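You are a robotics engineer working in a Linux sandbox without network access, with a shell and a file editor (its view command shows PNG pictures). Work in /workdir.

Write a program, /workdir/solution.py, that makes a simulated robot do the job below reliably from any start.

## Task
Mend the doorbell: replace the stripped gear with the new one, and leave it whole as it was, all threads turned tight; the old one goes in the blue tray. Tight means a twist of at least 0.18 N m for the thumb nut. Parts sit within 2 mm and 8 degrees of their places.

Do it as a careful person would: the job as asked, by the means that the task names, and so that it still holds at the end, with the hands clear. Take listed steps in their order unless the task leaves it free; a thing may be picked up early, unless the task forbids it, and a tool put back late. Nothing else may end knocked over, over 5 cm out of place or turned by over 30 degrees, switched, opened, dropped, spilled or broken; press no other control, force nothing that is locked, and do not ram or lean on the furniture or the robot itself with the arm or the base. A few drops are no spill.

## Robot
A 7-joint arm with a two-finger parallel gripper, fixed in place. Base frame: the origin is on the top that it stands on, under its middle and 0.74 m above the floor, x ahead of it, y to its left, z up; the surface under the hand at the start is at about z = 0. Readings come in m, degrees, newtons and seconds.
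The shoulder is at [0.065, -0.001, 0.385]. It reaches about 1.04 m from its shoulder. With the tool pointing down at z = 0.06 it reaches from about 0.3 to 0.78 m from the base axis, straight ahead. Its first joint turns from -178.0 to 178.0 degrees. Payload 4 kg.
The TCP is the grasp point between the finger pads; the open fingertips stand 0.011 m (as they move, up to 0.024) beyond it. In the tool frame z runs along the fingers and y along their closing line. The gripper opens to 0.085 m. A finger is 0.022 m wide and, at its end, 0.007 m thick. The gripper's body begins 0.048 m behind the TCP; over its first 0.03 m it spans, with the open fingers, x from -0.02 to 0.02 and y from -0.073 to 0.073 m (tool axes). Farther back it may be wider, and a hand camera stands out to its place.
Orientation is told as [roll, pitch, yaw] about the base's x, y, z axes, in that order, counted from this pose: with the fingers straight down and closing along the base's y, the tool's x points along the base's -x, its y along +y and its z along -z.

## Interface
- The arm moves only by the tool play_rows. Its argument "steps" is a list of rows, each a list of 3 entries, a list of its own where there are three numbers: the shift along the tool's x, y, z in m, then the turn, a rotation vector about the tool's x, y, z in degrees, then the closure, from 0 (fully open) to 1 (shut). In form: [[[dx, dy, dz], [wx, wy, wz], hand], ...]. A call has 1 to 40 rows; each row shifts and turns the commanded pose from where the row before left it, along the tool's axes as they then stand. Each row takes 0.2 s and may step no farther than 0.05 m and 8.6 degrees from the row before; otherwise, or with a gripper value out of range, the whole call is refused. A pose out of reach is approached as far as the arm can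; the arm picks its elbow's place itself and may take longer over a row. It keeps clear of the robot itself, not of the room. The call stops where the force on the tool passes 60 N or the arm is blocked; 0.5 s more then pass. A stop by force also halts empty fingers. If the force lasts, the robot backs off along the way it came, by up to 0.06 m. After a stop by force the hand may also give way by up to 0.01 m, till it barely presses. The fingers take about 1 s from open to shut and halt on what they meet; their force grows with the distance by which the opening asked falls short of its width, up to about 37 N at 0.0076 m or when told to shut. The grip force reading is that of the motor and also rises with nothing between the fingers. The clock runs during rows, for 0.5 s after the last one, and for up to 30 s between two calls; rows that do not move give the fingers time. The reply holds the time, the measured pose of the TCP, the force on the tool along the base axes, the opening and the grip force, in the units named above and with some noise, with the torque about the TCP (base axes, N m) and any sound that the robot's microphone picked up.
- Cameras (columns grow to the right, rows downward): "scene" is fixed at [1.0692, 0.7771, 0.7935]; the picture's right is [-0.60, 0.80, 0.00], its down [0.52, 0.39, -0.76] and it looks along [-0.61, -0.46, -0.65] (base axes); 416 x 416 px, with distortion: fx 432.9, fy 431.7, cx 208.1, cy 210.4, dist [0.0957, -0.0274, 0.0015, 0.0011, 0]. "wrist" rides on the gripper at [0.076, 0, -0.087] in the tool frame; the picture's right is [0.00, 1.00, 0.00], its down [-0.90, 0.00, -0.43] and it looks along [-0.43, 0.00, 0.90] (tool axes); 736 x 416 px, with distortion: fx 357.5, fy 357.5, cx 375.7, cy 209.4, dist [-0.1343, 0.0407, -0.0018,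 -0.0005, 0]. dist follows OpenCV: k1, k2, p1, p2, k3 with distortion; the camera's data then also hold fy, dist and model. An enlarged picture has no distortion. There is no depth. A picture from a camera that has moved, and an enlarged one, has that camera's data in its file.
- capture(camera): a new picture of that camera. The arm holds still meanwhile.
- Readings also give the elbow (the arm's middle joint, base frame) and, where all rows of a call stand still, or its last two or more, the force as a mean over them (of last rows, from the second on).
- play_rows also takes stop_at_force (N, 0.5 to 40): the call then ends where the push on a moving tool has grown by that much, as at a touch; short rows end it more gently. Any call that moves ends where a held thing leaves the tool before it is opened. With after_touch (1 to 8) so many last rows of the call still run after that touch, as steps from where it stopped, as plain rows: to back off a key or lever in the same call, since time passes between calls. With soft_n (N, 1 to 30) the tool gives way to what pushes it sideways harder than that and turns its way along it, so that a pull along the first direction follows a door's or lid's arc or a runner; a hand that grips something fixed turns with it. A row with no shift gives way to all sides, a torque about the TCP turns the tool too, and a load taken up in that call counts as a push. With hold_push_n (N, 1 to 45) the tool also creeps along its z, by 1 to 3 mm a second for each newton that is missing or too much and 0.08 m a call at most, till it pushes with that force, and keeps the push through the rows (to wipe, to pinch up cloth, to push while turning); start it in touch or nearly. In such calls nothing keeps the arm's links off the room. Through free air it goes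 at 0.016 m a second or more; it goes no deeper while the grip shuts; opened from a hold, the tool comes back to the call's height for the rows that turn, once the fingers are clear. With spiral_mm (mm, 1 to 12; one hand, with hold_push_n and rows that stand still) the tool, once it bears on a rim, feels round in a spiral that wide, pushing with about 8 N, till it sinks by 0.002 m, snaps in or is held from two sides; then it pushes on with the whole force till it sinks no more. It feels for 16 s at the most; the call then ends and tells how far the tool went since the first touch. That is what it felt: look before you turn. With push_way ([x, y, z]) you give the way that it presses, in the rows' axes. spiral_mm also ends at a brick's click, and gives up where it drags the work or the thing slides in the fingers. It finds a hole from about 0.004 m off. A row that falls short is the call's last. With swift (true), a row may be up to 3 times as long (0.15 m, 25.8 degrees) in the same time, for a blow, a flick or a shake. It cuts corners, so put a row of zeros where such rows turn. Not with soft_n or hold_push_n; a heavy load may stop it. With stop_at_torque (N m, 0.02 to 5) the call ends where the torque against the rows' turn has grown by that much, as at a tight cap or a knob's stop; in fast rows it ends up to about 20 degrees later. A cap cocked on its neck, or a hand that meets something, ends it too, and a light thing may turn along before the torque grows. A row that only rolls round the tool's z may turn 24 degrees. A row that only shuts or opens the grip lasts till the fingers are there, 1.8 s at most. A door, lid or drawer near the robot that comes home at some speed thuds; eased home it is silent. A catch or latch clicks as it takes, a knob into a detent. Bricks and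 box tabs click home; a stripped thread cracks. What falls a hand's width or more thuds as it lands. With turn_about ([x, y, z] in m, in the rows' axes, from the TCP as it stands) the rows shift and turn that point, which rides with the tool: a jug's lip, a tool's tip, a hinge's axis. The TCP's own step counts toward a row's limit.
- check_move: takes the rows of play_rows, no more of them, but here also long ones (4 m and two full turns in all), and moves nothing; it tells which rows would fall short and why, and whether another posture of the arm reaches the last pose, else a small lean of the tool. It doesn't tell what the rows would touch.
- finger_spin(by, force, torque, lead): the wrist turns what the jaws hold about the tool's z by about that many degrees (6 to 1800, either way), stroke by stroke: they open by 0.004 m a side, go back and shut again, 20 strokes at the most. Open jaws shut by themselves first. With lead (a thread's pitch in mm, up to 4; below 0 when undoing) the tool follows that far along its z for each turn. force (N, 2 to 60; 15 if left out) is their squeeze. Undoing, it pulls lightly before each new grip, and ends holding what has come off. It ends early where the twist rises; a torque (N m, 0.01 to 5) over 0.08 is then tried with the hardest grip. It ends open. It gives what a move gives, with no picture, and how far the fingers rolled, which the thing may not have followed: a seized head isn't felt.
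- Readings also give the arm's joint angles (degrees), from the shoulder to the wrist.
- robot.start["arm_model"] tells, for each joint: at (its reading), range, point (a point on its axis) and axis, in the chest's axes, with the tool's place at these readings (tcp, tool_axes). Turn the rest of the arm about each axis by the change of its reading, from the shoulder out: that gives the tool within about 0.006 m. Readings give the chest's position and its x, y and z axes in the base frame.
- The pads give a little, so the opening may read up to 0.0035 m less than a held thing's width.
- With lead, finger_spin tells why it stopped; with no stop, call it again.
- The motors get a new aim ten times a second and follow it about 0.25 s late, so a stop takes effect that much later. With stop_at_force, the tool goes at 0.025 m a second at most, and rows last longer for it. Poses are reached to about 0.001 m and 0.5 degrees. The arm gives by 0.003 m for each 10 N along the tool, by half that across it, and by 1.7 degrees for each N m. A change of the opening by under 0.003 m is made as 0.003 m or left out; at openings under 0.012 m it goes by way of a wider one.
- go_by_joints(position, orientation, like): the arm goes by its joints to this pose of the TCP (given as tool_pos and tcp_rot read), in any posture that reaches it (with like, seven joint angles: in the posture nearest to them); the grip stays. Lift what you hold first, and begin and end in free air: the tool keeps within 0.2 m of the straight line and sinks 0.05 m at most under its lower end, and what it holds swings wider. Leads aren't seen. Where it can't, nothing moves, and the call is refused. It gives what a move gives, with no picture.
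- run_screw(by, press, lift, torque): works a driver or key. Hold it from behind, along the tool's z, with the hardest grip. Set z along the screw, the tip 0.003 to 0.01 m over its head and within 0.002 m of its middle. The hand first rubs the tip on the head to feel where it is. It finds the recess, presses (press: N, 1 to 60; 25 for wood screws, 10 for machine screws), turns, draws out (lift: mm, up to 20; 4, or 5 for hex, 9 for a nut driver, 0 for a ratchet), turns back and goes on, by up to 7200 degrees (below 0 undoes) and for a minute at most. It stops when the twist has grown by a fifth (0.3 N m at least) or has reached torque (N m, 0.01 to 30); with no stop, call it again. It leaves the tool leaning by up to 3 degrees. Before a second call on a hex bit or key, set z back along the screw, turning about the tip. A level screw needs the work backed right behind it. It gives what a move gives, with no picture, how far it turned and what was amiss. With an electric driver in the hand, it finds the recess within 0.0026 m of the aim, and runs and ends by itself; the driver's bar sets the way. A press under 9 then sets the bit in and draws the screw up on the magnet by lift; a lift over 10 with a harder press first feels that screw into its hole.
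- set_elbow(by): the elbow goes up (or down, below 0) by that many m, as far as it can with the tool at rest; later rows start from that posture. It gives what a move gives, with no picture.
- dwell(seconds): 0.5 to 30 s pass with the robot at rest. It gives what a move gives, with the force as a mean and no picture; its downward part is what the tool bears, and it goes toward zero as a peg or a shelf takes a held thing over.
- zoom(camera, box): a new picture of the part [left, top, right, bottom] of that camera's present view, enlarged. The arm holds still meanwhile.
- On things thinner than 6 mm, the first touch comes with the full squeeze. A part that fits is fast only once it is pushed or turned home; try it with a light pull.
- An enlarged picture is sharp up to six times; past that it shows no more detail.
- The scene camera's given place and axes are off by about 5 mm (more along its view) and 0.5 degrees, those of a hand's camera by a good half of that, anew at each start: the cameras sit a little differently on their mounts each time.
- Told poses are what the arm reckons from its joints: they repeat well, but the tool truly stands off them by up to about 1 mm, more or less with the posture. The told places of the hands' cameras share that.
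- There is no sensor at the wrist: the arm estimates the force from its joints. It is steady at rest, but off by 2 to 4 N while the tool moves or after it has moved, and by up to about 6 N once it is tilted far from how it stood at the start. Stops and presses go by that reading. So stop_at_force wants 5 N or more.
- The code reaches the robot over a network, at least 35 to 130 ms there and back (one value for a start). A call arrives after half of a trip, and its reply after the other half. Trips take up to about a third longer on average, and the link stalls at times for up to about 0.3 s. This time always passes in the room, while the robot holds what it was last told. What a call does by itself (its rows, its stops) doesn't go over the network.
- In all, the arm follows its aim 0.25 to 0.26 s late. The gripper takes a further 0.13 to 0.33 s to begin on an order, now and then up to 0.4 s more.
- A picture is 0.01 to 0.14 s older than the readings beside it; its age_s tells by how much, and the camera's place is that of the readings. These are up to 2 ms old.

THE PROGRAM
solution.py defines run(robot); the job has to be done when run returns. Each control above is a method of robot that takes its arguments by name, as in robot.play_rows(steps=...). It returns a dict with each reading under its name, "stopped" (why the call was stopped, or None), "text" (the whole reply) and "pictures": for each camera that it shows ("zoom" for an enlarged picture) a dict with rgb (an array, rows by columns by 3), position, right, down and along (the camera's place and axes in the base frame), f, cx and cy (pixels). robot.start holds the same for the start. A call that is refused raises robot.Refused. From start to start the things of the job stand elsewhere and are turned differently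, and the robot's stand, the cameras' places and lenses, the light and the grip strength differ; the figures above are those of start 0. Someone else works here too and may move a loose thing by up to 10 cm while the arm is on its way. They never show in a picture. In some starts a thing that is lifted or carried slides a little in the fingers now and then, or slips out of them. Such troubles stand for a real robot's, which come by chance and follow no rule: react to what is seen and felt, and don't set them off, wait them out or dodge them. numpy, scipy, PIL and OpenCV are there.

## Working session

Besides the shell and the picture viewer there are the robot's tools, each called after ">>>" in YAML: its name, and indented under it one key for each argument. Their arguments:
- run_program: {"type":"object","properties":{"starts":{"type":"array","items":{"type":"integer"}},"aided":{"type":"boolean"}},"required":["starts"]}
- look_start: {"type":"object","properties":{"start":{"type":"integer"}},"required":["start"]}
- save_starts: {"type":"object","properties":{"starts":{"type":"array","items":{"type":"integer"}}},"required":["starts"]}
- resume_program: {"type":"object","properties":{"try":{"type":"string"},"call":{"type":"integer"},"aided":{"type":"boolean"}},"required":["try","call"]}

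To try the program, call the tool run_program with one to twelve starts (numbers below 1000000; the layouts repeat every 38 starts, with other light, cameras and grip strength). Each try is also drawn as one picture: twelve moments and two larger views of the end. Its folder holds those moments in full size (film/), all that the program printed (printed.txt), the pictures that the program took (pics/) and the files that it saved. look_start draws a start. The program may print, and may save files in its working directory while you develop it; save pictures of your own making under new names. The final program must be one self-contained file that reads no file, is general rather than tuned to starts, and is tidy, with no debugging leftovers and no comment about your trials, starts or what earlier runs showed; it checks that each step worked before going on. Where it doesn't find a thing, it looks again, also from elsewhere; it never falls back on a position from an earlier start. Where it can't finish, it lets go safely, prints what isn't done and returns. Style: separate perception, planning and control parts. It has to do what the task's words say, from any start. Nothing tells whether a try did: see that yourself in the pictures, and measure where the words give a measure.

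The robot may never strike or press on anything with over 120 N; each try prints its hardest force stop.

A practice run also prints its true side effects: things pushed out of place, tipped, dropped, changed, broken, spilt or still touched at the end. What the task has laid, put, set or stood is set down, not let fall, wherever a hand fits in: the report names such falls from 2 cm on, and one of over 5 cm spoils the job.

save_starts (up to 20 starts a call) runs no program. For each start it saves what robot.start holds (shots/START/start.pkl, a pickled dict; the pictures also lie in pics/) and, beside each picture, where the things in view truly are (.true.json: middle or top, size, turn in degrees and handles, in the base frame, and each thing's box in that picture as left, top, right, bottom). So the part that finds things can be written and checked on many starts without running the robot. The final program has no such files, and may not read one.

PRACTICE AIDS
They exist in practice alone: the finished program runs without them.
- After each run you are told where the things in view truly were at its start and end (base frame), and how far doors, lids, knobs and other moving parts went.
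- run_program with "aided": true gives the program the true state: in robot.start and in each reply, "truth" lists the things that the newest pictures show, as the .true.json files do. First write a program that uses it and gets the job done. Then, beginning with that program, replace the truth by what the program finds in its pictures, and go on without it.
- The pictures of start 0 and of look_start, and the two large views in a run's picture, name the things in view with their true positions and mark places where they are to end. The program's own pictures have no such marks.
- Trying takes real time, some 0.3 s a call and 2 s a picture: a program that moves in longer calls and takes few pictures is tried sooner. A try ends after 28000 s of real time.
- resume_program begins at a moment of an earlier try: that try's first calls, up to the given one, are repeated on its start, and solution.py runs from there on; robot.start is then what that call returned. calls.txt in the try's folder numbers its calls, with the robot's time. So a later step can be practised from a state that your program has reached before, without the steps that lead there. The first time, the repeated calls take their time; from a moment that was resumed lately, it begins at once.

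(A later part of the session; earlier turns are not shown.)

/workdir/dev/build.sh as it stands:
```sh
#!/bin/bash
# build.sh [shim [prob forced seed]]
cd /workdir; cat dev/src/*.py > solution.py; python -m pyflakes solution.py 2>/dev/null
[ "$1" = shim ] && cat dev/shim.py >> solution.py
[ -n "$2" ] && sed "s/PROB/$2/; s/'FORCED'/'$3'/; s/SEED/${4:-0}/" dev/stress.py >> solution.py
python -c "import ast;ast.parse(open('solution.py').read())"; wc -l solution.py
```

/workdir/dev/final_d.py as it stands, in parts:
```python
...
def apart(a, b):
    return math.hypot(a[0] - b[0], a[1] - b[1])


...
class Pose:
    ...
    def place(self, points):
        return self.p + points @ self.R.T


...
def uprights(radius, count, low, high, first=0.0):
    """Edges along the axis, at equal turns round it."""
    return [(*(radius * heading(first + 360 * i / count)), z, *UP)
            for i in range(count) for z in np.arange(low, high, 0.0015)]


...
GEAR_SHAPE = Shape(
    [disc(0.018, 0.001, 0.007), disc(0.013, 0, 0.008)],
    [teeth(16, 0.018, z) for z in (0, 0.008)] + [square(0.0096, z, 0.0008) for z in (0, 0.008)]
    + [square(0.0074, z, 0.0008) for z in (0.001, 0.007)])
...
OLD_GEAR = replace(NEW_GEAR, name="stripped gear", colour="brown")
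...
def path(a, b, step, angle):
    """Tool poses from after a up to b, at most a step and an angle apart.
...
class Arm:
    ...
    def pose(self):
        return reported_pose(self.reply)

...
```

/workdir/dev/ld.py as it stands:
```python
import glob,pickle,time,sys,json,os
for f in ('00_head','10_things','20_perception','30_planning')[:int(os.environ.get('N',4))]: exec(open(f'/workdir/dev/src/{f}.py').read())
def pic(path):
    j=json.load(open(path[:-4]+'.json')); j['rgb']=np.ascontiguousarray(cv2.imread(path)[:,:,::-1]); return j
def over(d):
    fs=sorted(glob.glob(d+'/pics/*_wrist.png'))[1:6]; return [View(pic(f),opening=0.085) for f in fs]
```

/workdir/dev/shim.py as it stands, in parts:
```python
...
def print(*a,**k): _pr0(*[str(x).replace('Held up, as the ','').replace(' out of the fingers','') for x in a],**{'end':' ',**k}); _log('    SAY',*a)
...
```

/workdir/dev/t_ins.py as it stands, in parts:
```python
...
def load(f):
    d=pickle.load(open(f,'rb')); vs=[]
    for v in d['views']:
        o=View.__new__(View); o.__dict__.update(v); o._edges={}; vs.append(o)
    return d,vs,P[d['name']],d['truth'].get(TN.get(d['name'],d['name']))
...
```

View /workdir/runs/060_start262/film.png

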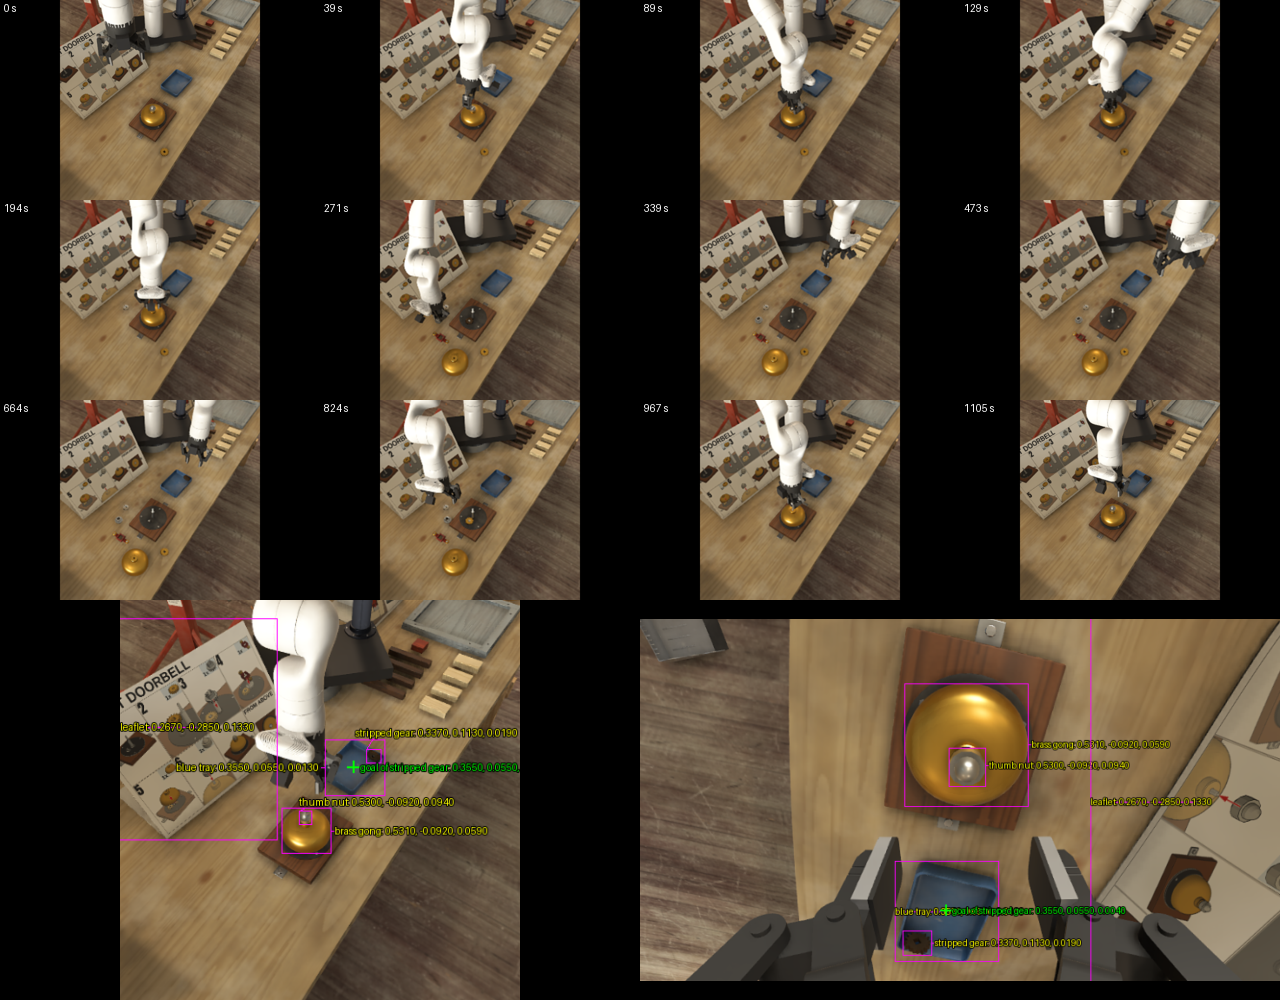

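```bash
cd /workdir && ls runs/060_start262/loc_* | head -5; cat > /tmp/v.py <<'EOF'
import sys; sys.path.insert(0,'dev')
from t_ins import *
fs=sorted(glob.glob('runs/060_start262/loc_*.pkl'))
rows=[]
for f in fs:
    d,vs,part,t=load(f)
    if part is OLD_GEAR and apart(t['centre'],d['middle'])<0.03:
        print(f,d['middle'],t); rows.append(np.hstack([cv2.resize(v.rgb[:,108:628,::-1],(520,416)) for v in vs]))
cv2.imwrite('dev/a.png',np.vstack(rows[:2]))
EOF
python /tmp/v.py
```

```text
runs/060_start262/loc_032.pkl
runs/060_start262/loc_182.pkl
runs/060_start262/loc_188.pkl
runs/060_start262/loc_204.pkl
runs/060_start262/loc_216.pkl
runs/060_start262/loc_182.pkl [0.33083856 0.12207393 0.03      ] {'name': 'stripped gear', 'centre': [0.337, 0.113, 0.019], 'size': [0.036, 0.036, 0.008], 'yaw': -134.0, 'tilt': 90, 'foot_top_z': [-0.006, 0.044]}
runs/060_start262/loc_204.pkl [0.32899996 0.12205574 0.03      ] {'name': 'stripped gear', 'centre': [0.337, 0.113, 0.019], 'size': [0.036, 0.036, 0.008], 'yaw': -134.0, 'tilt': 90, 'foot_top_z': [-0.006, 0.044]}
runs/060_start262/loc_301.pkl [0.33364216 0.12105067 0.03      ] {'name': 'stripped gear', 'centre': [0.337, 0.113, 0.019], 'size': [0.036, 0.036, 0.008], 'yaw': -134.0, 'tilt': 90, 'foot_top_z': [-0.006, 0.044]}
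```

View /workdir/dev/a.png

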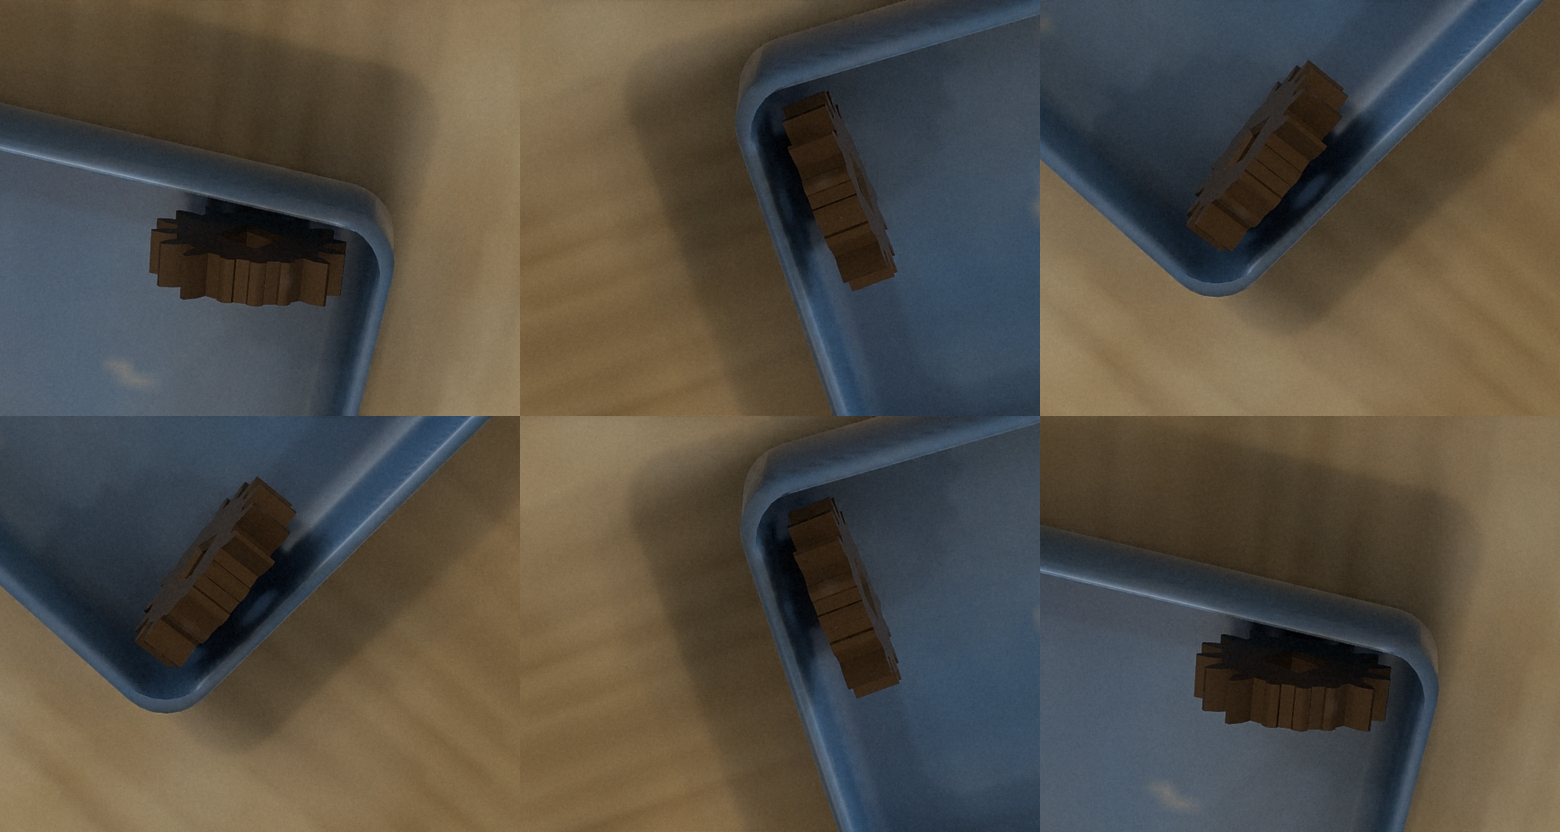

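```bash
cd /workdir && cat dev/ld.py | head -20; cat > dev/t_gear.py <<'EOF'
import sys; sys.path.insert(0,'dev')
from t_ins import *
import ld
mode=sys.argv[1]
if mode!='0':
    GEAR_SHAPE.edges=np.vstack([GEAR_SHAPE.edges,uprights(0.018,16,*{'1':(0.001,0.008),'2':(0.0025,0.006)}[mode])])
def sel(f):
    try: d,vs,p,t=load(f)
    except Exception: return None
    if p.shape is GEAR_SHAPE and t and apart(t['centre'],d['middle'])<0.03 and len(vs)==3: return t['tilt'],p.name
fs=[(f,sel(f)) for f in sorted(glob.glob('runs/0[3-6]*/loc_*.pkl'))]
fs=[(f,s) for f,s in fs if s]
odd=[f for f,s in fs if 5<s[0]<175]; old=[f for f,s in fs if f not in odd and 'strip' in s[1]]; new=[f for f,s in fs if f not in odd and 'new' in s[1]]
print(len(odd),len(old),len(new))
for r in Pool(2).map(one,odd[-10:]+old[-6:]+new[-6:],1):
    c=GEAR_SHAPE.middle; pose=Pose(r['p'],r['R'])
    print(r['f'][5:],r['name'][:3],'tilt',r['t']['tilt'],'lean %.0f'%pose.lean,'err',np.round((pose.place(c)-r['t']['centre'])*1e3,1),'score %.3f'%r['score'],'cpu %.0f'%r['cpu'])
EOF
dev/build.sh; time python dev/t_gear.py 0; python dev/t_gear.py 1
```

```text
import glob,pickle,time,sys,json,os
for f in ('00_head','10_things','20_perception','30_planning')[:int(os.environ.get('N',4))]: exec(open(f'/workdir/dev/src/{f}.py').read())
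def pic(path):
    j=json.load(open(path[:-4]+'.json')); j['rgb']=np.ascontiguousarray(cv2.imread(path)[:,:,::-1]); return j
def over(d):
    fs=sorted(glob.glob(d+'/pics/*_wrist.png'))[1:6]; return [View(pic(f),opening=0.085) for f in fs]
1953 solution.py
5 10 117
037_start147/loc_193.pkl new tilt 6 lean 5 err [-0.3  0.5  0.9] score 0.316 cpu 26
059_start257/loc_306.pkl new tilt 171 lean 9 err [ 1.2 -1.1  1. ] score 0.298 cpu 26
060_start262/loc_182.pkl str tilt 90 lean 73 err [-6.7 12.1 -4.5] score 0.024 cpu 27
060_start262/loc_204.pkl str tilt 90 lean 73 err [-6.  14.1 -1.3] score 0.031 cpu 26
060_start262/loc_301.pkl str tilt 90 lean 74 err [-6.2 14.5  0.7] score 0.024 cpu 24
059_start254/loc_204.pkl str tilt 0 lean 0 err [ 0.1 -0.5  1.4] score 0.161 cpu 24
059_start255/loc_176.pkl str tilt 180 lean 1 err [ 0.9  1.8 -0.4] score 0.124 cpu 25
059_start255/loc_203.pkl str tilt 180 lean 1 err [ 0.2 -0.2  0.6] score 0.155 cpu 24
060_start264/loc_182.pkl str tilt 0 lean 1 err [ 0.2 -1.  -0.5] score 0.153 cpu 23
060_start264/loc_214.pkl str tilt 0 lean 1 err [ 1.7 -1.  -0.6] score 0.159 cpu 23
060_start264/loc_250.pkl str tilt 0 lean 0 err [ 0.8 -1.3 -0.9] score 0.152 cpu 25
060_start261/loc_032.pkl new tilt 0 lean 0 err [ 0.4 -0.6  0.2] score 0.245 cpu 25
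060_start261/loc_192.pkl new tilt 0 lean 0 err [-0.1  0.3  0.8] score 0.365 cpu 22
060_start262/loc_032.pkl new tilt 0 lean 1 err [ 0.2  1.4 -1.3] score 0.246 cpu 22
060_start262/loc_342.pkl new tilt 0 lean 1 err [ 0.   1.2 -0.1] score 0.263 cpu 24
060_start263/loc_032.pkl new tilt 0 lean 0 err [-1.4  1.1 -0.5] score 0.201 cpu 24
060_start264/loc_034.pkl new tilt 0 lean 1 err [ 0.6 -0.4  0. ] score 0.231 cpu 20
5 10 117
037_start147/loc_193.pkl new tilt 6 lean 6 err [-1.1  0.5  0.9] score 0.272 cpu 22
059_start257/loc_306.pkl new tilt 171 lean 10 err [ 1.5 -0.9  1.9] score 0.252 cpu 22
060_start262/loc_182.pkl str tilt 90 lean 81 err [-1.7  2.3  0.1] score 0.051 cpu 20
060_start262/loc_204.pkl str tilt 90 lean 73 err [-3.5 15.8 -1.4] score 0.030 cpu 20
060_start262/loc_301.pkl str tilt 90 lean 90 err [0.4 1.3 0.6] score 0.099 cpu 22
059_start254/loc_204.pkl str tilt 0 lean 1 err [-0.4 -0.5 -0.1] score 0.143 cpu 22
059_start255/loc_176.pkl str tilt 180 lean 1 err [ 0.2  0.8 -0.6] score 0.117 cpu 19
059_start255/loc_203.pkl str tilt 180 lean 0 err [ 0.2  0.6 -1. ] score 0.157 cpu 20
060_start264/loc_182.pkl str tilt 0 lean 1 err [ 1.  -0.1 -1.3] score 0.140 cpu 21
060_start264/loc_214.pkl str tilt 0 lean 0 err [ 0.9 -1.  -0.5] score 0.145 cpu 21
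060_start264/loc_250.pkl str tilt 0 lean 1 err [ 0.7 -1.  -0.5] score 0.140 cpu 23
060_start261/loc_032.pkl new tilt 0 lean 0 err [ 0.2  0.1 -0.6] score 0.226 cpu 23
060_start261/loc_192.pkl new tilt 0 lean 1 err [ 0.3  0.1 -0.1] score 0.320 cpu 21
060_start262/loc_032.pkl new tilt 0 lean 1 err [ 0.3  0.7 -0.5] score 0.211 cpu 21
060_start262/loc_342.pkl new tilt 0 lean 0 err [0.1 0.9 0.9] score 0.225 cpu 21
060_start263/loc_032.pkl new tilt 0 lean 1 err [-1.4  1.1 -0.5] score 0.176 cpu 21
060_start264/loc_034.pkl new tilt 0 lean 1 err [ 0.4 -1.1 -0.8] score 0.209 cpu 19
real	3m44.195s
user	6m50.250s
sys	0m2.823s
```

```bash
cd /workdir && dev/build.sh && awk 'length>100' solution.py; cp solution.py dev/final_e.py; rm -rf dev/src_v10; cp -r dev/src dev/src_v10; tail -5 solution.py
```

```text
1953 solution.py
        job.withdraw()
    if undone:
        print("Not done:", "; ".join(f"{words} the {part.name}" for words, _, part in undone))
    else:
        print("The doorbell is mended.")
```

>>> run_program:
  starts: [267,268,269,270,271,272,273,274]

```text
start 267: the program ran to its end; ended at 952 s after 472 calls; force stops 0; side effects: none; picture: runs/061_start267/film.png
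truly, at the start (base frame, m): new gear middle [0.647, 0.29, 0.004], turned -169.0 degrees; brass gong middle [0.49, 0.41, 0.059], turned -180.0 degrees; thumb nut middle [0.49, 0.41, 0.094], turned -180.0 degrees; scrap top [0.26, 0.39, 0.004], turned 176.0 degrees; maple block middle [-0.044, 0.465, 0.01], turned -90.0 degrees; walnut strip middle [-0.036, 0.31, 0.01], turned -89.0 degrees; maple block middle [-0.116, 0.465, 0.01], turned -89.0 degrees; blue tray middle [0.26, 0.39, 0.013], turned 176.0 degrees; walnut strip middle [-0.089, 0.31, 0.01], turned -89.0 degrees; walnut strip middle [-0.142, 0.31, 0.01], turned -89.0 degrees; maple block middle [-0.188, 0.465, 0.01], turned -90.0 degrees; walnut strip middle [-0.195, 0.31, 0.01], turned -88.0 degrees
truly, at the end (base frame, m): brass gong middle [0.49, 0.411, 0.059], turned -180.0 degrees; thumb nut middle [0.49, 0.41, 0.094], turned -152.0 degrees; scrap top [0.26, 0.39, 0.004], turned 176.0 degrees; blue tray middle [0.26, 0.39, 0.013], turned 176.0 degrees; leaflet middle [0.516, 0.107, 0.133], turned 168.0 degrees
Held up, as the thumb nut slipped out of the fingers.
Held up, as the arm didn't get through.
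The doorbell is mended.

start 268: the program ran to its end; ended at 596 s after 316 calls; force stops 0; side effects: none; picture: runs/061_start268/film.png
truly, at the start (base frame, m): new gear middle [0.696, 0.333, 0.004], turned -142.0 degrees; brass gong middle [0.59, 0.41, 0.059], turned -180.0 degrees; thumb nut middle [0.59, 0.41, 0.094], turned -180.0 degrees; scrap top [0.36, 0.39, 0.004], turned 176.0 degrees; leaflet middle [0.43, 0.073, 0.133], turned -168.0 degrees
truly, at the end (base frame, m): brass gong middle [0.59, 0.41, 0.059], turned -180.0 degrees; thumb nut middle [0.59, 0.41, 0.094], turned 29.0 degrees; stripped gear middle [0.36, 0.39, 0.008], turned -107.0 degrees; scrap top [0.36, 0.39, 0.004], turned 176.0 degrees; blue tray middle [0.36, 0.39, 0.013], turned 176.0 degrees; leaflet middle [0.43, 0.073, 0.133], turned -168.0 degrees
The doorbell is mended.

start 269: the program ran to its end; ended at 800 s after 442 calls; force stops 0; side effects: none; picture: runs/061_start269/film.png
truly, at the start (base frame, m): new gear middle [0.772, -0.144, 0.004], turned -71.0 degrees; brass gong middle [0.636, -0.057, 0.059], turned 135.0 degrees; thumb nut middle [0.636, -0.057, 0.094], turned 135.0 degrees; scrap top [0.46, 0.092, 0.004], turned 131.0 degrees; blue tray middle [0.46, 0.092, 0.013], turned 131.0 degrees; leaflet middle [0.413, -0.23, 0.133], turned 118.0 degrees
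truly, at the end (base frame, m): brass gong middle [0.637, -0.057, 0.059], turned 135.0 degrees; thumb nut middle [0.636, -0.057, 0.094], turned -75.0 degrees; stripped gear middle [0.46, 0.093, 0.008], turned -59.0 degrees; scrap top [0.46, 0.092, 0.004], turned 131.0 degrees; leaflet middle [0.413, -0.23, 0.133], turned 118.0 degrees; blue tray middle [0.46, 0.092, 0.013], turned 131.0 degrees
Held up, as the stripped gear slipped out of the fingers.
Held up, as the gong was in the way.
Held up, as the stripped gear slipped out of the fingers.
Held up, as the thumb nut slipped out of the fingers.
The doorbell is mended.

start 270: the program ran to its end; ended at 651 s after 347 calls; force stops 0; side effects: none; picture: runs/061_start270/film.png
truly, at the start (base frame, m): new gear middle [0.839, -0.266, 0.004], turned -79.0 degrees; brass gong middle [0.636, -0.057, 0.059], turned 135.0 degrees; thumb nut middle [0.636, -0.057, 0.094], turned 135.0 degrees; scrap top [0.46, 0.092, 0.004], turned 131.0 degrees; leaflet middle [0.391, -0.207, 0.133], turned 151.0 degrees
truly, at the end (base frame, m): brass gong middle [0.637, -0.056, 0.059], turned 136.0 degrees; thumb nut middle [0.636, -0.057, 0.094], turned -15.0 degrees; stripped gear middle [0.461, 0.092, 0.008], turned 31.0 degrees; scrap top [0.46, 0.092, 0.004], turned 131.0 degrees; leaflet middle [0.391, -0.207, 0.133], turned 151.0 degrees; blue tray middle [0.46, 0.092, 0.013], turned 131.0 degrees
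Held up, as the stripped gear slipped out of the fingers.
The doorbell is mended.

start 271: the program ran to its end; ended at 587 s after 319 calls; force stops 0; side effects: none; picture: runs/061_start271/film.png
truly, at the start (base frame, m): new gear middle [0.761, -0.244, 0.004], turned -83.0 degrees; brass gong middle [0.636, -0.198, 0.059], turned 135.0 degrees; thumb nut middle [0.636, -0.198, 0.094], turned 135.0 degrees; scrap top [0.46, -0.05, 0.004], turned 131.0 degrees; blue tray middle [0.46, -0.05, 0.013], turned 131.0 degrees; maple block middle [0.298, 0.218, 0.01], turned -135.0 degrees
truly, at the end (base frame, m): brass gong middle [0.637, -0.199, 0.059], turned 135.0 degrees; thumb nut middle [0.636, -0.198, 0.094], turned -16.0 degrees; stripped gear middle [0.46, -0.048, 0.008], turned -150.0 degrees; scrap top [0.46, -0.05, 0.004], turned 131.0 degrees; blue tray middle [0.46, -0.05, 0.013], turned 131.0 degrees; leaflet middle [0.453, -0.45, 0.133], turned 121.0 degrees
The doorbell is mended.

start 272: the program ran to its end; ended at 676 s after 351 calls; force stops 0; side effects: none; picture: runs/061_start272/film.png
truly, at the start (base frame, m): new gear middle [0.655, -0.329, 0.004], turned 97.0 degrees; brass gong middle [0.636, -0.198, 0.059], turned 135.0 degrees; thumb nut middle [0.636, -0.198, 0.094], turned 135.0 degrees; scrap top [0.46, -0.05, 0.004], turned 131.0 degrees; leaflet middle [0.436, -0.349, 0.133], turned 143.0 degrees
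truly, at the end (base frame, m): brass gong middle [0.637, -0.198, 0.059], turned 135.0 degrees; thumb nut middle [0.636, -0.198, 0.094], turned -46.0 degrees; stripped gear middle [0.459, -0.048, 0.008], turned -149.0 degrees; scrap top [0.46, -0.05, 0.004], turned 131.0 degrees; leaflet middle [0.436, -0.349, 0.133], turned 143.0 degrees; blue tray middle [0.46, -0.05, 0.013], turned 131.0 degrees
The doorbell is mended.

start 273: the program ran to its end; ended at 907 s after 471 calls; force stops 0; side effects: none; picture: runs/061_start273/film.png
truly, at the start (base frame, m): new gear middle [0.769, -0.18, 0.004], turned -111.0 degrees; brass gong middle [0.566, -0.127, 0.059], turned 135.0 degrees; thumb nut middle [0.566, -0.127, 0.094], turned 135.0 degrees; scrap top [0.389, 0.021, 0.004], turned 131.0 degrees; leaflet middle [0.263, -0.232, 0.133], turned 116.0 degrees; blue tray middle [0.389, 0.021, 0.013], turned 131.0 degrees
truly, at the end (base frame, m): brass gong middle [0.566, -0.127, 0.059], turned 134.0 degrees; thumb nut middle [0.566, -0.127, 0.094], turned -17.0 degrees; stripped gear middle [0.389, 0.02, 0.008], turned -149.0 degrees; scrap top [0.389, 0.021, 0.004], turned 131.0 degrees; blue tray middle [0.389, 0.021, 0.013], turned 131.0 degrees; leaflet middle [0.263, -0.232, 0.133], turned 116.0 degrees
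Held up, as the new gear slipped out of the fingers.
Held up, as the new gear slipped out of the fingers.
Held up, as the pinion slipped out of the fingers.
Held up, as the new gear had to be drawn into the open.
Held up, as the new gear slipped out of the fingers.
The doorbell is mended.

start 274: the program ran to its end; ended at 590 s after 309 calls; force stops 0; side effects: none; picture: runs/061_start274/film.png
truly, at the start (base frame, m): new gear middle [0.568, -0.271, 0.004], turned -94.0 degrees; brass gong middle [0.566, -0.127, 0.059], turned 135.0 degrees; thumb nut middle [0.566, -0.127, 0.094], turned 135.0 degrees; scrap top [0.389, 0.021, 0.004], turned 131.0 degrees; leaflet middle [0.359, -0.367, 0.133], turned 118.0 degrees; blue tray middle [0.389, 0.021, 0.013], turned 131.0 degrees
truly, at the end (base frame, m): brass gong middle [0.566, -0.128, 0.059], turned 134.0 degrees; thumb nut middle [0.566, -0.127, 0.094], turned -17.0 degrees; stripped gear middle [0.39, 0.022, 0.008], turned -149.0 degrees; scrap top [0.389, 0.021, 0.004], turned 131.0 degrees; blue tray middle [0.389, 0.021, 0.013], turned 131.0 degrees; leaflet middle [0.359, -0.367, 0.133], turned 118.0 degrees
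The doorbell is mended.
```

View /workdir/runs/061_start267/film.png

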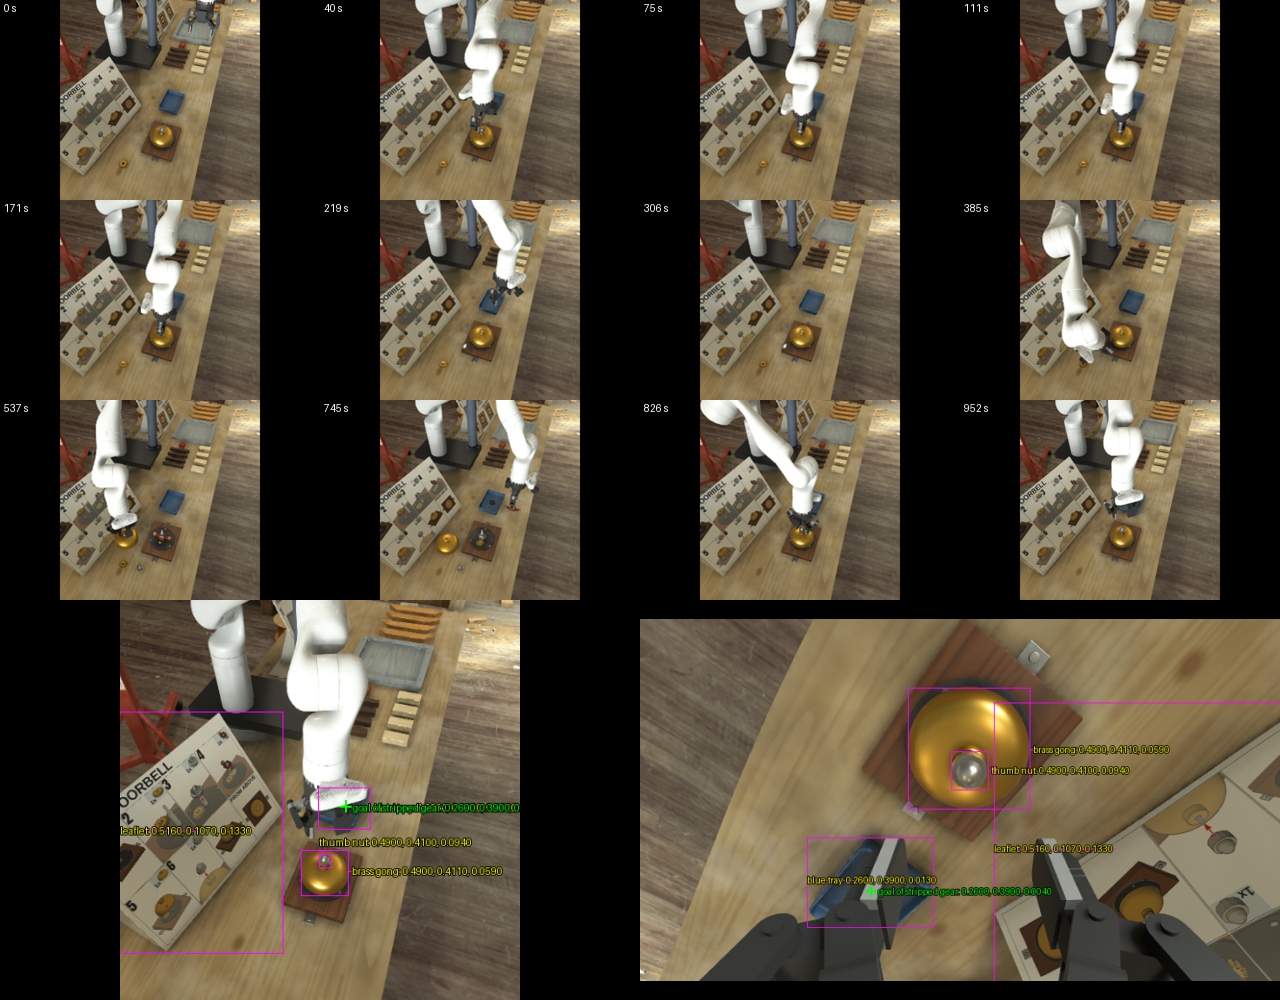

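```bash
cd /workdir && head -3 runs/061_start267/calls.txt | cut -c1-300; grep -n -i "stop\|block\|short" runs/061_start267/calls.txt | grep -v "stop_at" | cut -c1-260 | head; cat dev/sheet.py; ls runs/061_start267/pics | wc -l
```

```text
1 2.9 s play_rows
2 3.0 s capture
3 5.5 s play_rows
import sys,cv2,glob,numpy as np
d=sys.argv[1]; a,b=int(sys.argv[2]),int(sys.argv[3]); out=sys.argv[4] if len(sys.argv)>4 else 'dev/a.png'
fs=[f for f in sorted(glob.glob(d+'/pics/*.png')) if a<=int(f.split('/')[-1].split('_')[0])<=b]
ims=[]
for f in fs:
    im=cv2.resize(cv2.imread(f),(368,208)); cv2.putText(im,f.split('/')[-1][:-4],(4,16),0,0.55,(0,255,255),2); ims.append(im)
while len(ims)%4: ims.append(np.zeros_like(ims[0]))
cv2.imwrite(out,np.vstack([np.hstack(ims[i:i+4]) for i in range(0,len(ims),4)]))
262
```

```bash
cd /workdir && awk '$2>150 && $2<540' runs/061_start267/calls.txt | awk '{printf "%s:%s:%s ",$1,$2,substr($4,1,4)}'; ls runs/061_start267/pics/*.png | sed 's/.*\///' | tr '\n' ' '; ls runs/061_start267/film
```

```text
71:152.1:play 72:154.1:play 73:158.3:play 74:159.1:play 75:160.5:play 76:164.7:play 77:166.5:play 78:170.7:play 79:171.5:play 80:172.9:play 81:177.1:play 82:177.8:play 83:178.8:play 84:181.4:play 85:182.8:play 86:185.0:play 87:186.6:play 88:187.8:play 89:187.8:capt 90:190.4:play 91:190.5:capt 92:193.1:play 93:193.2:capt 94:195.8:play 95:195.9:capt 96:198.6:play 97:198.7:capt 98:201.1:play 99:201.2:zoom 100:205.0:play 101:205.1:zoom 102:208.9:play 103:209.0:zoom 104:214.9:play 105:215.0:zoom 106:218.8:play 107:218.9:zoom 108:222.7:play 109:222.8:zoom 110:230.9:play 111:231.0:zoom 112:234.6:play 113:234.7:zoom 114:238.8:play 115:238.9:zoom 116:244.2:play 117:244.3:zoom 118:248.9:play 119:248.9:zoom 120:252.8:play 121:252.8:zoom 122:258.6:play 123:258.6:capt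 124:261.2:play 125:261.3:capt 126:263.9:play 127:264.0:capt 128:266.6:play 129:266.7:capt 130:269.3:play 131:269.4:capt 132:274.1:play 133:274.2:zoom 134:278.7:play 135:278.8:zoom 136:282.6:play 137:282.7:zoom 138:290.4:play 139:290.5:zoom 140:294.3:play 141:294.4:zoom 142:298.2:play 143:298.3:zoom 144:306.4:play 145:306.5:zoom 146:310.4:play 147:310.4:zoom 148:314.2:play 149:314.3:zoom 150:325.0:play 151:325.1:zoom 152:329.6:play 153:329.7:zoom 154:333.5:play 155:333.6:zoom 156:341.8:play 157:341.9:capt 158:344.7:play 159:344.8:capt 160:347.4:play 161:347.5:capt 162:350.1:play 163:350.2:capt 164:352.8:play 165:352.9:capt 166:356.1:play 167:356.2:zoom 168:360.0:play 169:360.1:zoom 170:363.9:play 171:363.9:zoom 172:376.5:play 173:378.1:play 174:378.2:zoom 175:379.7:play 176:380.6:play 177:381.4:play 178:385.4:play 179:386.7:play 180:386.8:zoom 181:390.9:play 182:402.1:play 183:402.2:zoom 184:403.4:play 185:404.8:play 186:406.3:play 187:408.5:play 188:417.3:play 189:421.7:play 190:421.8:zoom 191:422.9:play 192:426.9:play 193:428.3:play 194:438.3:play 195:439.9:play 196:440.0:zoom 197:441.0:play 198:445.2:play 199:446.4:play 200:447.6:play 201:447.7:zoom 202:449.4:play 203:454.7:play 204:454.8:capt 205:458.2:play 206:458.3:capt 207:460.9:play 208:460.9:capt 209:463.6:play 210:463.6:capt 211:466.2:play 212:466.3:capt 213:469.0:play 214:475.6:go_b 215:479.4:play 216:479.5:zoom 217:483.4:play 218:483.5:zoom 219:487.3:play 220:487.4:zoom 221:497.3:play 222:498.9:play 223:499.0:zoom 224:499.9:play 225:503.1:play 226:504.5:play 227:504.6:zoom 228:507.9:play 229:513.8:play 230:513.9:zoom 231:515.0:play 232:518.7:play 233:520.0:play 234:521.0:play 235:521.1:zoom 236:523.3:play 237:524.0:play 238:524.1:zoom 239:525.5:play 240:525.6:zoom 241:526.5:play 242:528.7:play 243:530.3:play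 244:530.4:zoom 245:534.4:play 246:537.5:play 247:537.5:zoom 248:538.5:play 000_scene.png 000_wrist.png 002_wrist.png 005_wrist.png 007_wrist.png 009_wrist.png 012_wrist.png 015_zoom.png 017_zoom.png 020_zoom.png 022_wrist.png 024_wrist.png 027_wrist.png 029_wrist.png 032_wrist.png 034_zoom.png 037_zoom.png 039_zoom.png 043_zoom.png 112_wrist.png 114_wrist.png 117_wrist.png 119_wrist.png 121_wrist.png 123_zoom.png 126_zoom.png 128_zoom.png 130_zoom.png 133_zoom.png 135_zoom.png 138_zoom.png 140_zoom.png 142_zoom.png 145_zoom.png 147_zoom.png 149_zoom.png 152_wrist.png 154_wrist.png 156_wrist.png 158_wrist.png 160_wrist.png 163_zoom.png 165_zoom.png 167_zoom.png 170_zoom.png 172_zoom.png 174_zoom.png 177_zoom.png 179_zoom.png 181_zoom.png 184_zoom.png 186_zoom.png 188_zoom.png 190_wrist.png 193_wrist.png 195_wrist.png 197_wrist.png 199_wrist.png 201_zoom.png 203_zoom.png 206_zoom.png 209_zoom.png 216_zoom.png 219_zoom.png 227_zoom.png 234_zoom.png 239_zoom.png 243_wrist.png 245_wrist.png 247_wrist.png 249_wrist.png 251_wrist.png 256_zoom.png 258_zoom.png 260_zoom.png 263_zoom.png 267_zoom.png 271_zoom.png 276_zoom.png 279_zoom.png 281_zoom.png 285_zoom.png 289_zoom.png 294_zoom.png 297_zoom.png 299_zoom.png 303_zoom.png 306_zoom.png 312_zoom.png 315_zoom.png 317_zoom.png 321_zoom.png 324_zoom.png 329_zoom.png 332_wrist.png 335_zoom.png 337_zoom.png 341_zoom.png 344_zoom.png 349_zoom.png 351_wrist.png 355_zoom.png 359_zoom.png 362_zoom.png 368_zoom.png 371_zoom.png 375_zoom.png 379_zoom.png 385_zoom.png 388_zoom.png 397_zoom.png 400_wrist.png 402_wrist.png 405_wrist.png 407_wrist.png 409_wrist.png 411_zoom.png 413_zoom.png 415_zoom.png 419_zoom.png 424_zoom.png 427_zoom.png 434_zoom.png 437_zoom.png 441_zoom.png 444_zoom.png 451_zoom.png 454_zoom.png 458_zoom.png 461_zoom.png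 521_zoom.png 00_0s.png
01_40s.png
02_75s.png
03_111s.png
04_171s.png
05_219s.png
06_306s.png
07_385s.png
08_537s.png
09_745s.png
10_826s.png
11_952s.png
```

```bash
cd /workdir && python dev/sheet.py runs/061_start267 112 260; cp dev/a.png dev/b.png;  python dev/sheet.py runs/061_start267 263 521
```

```text
(no output)
```

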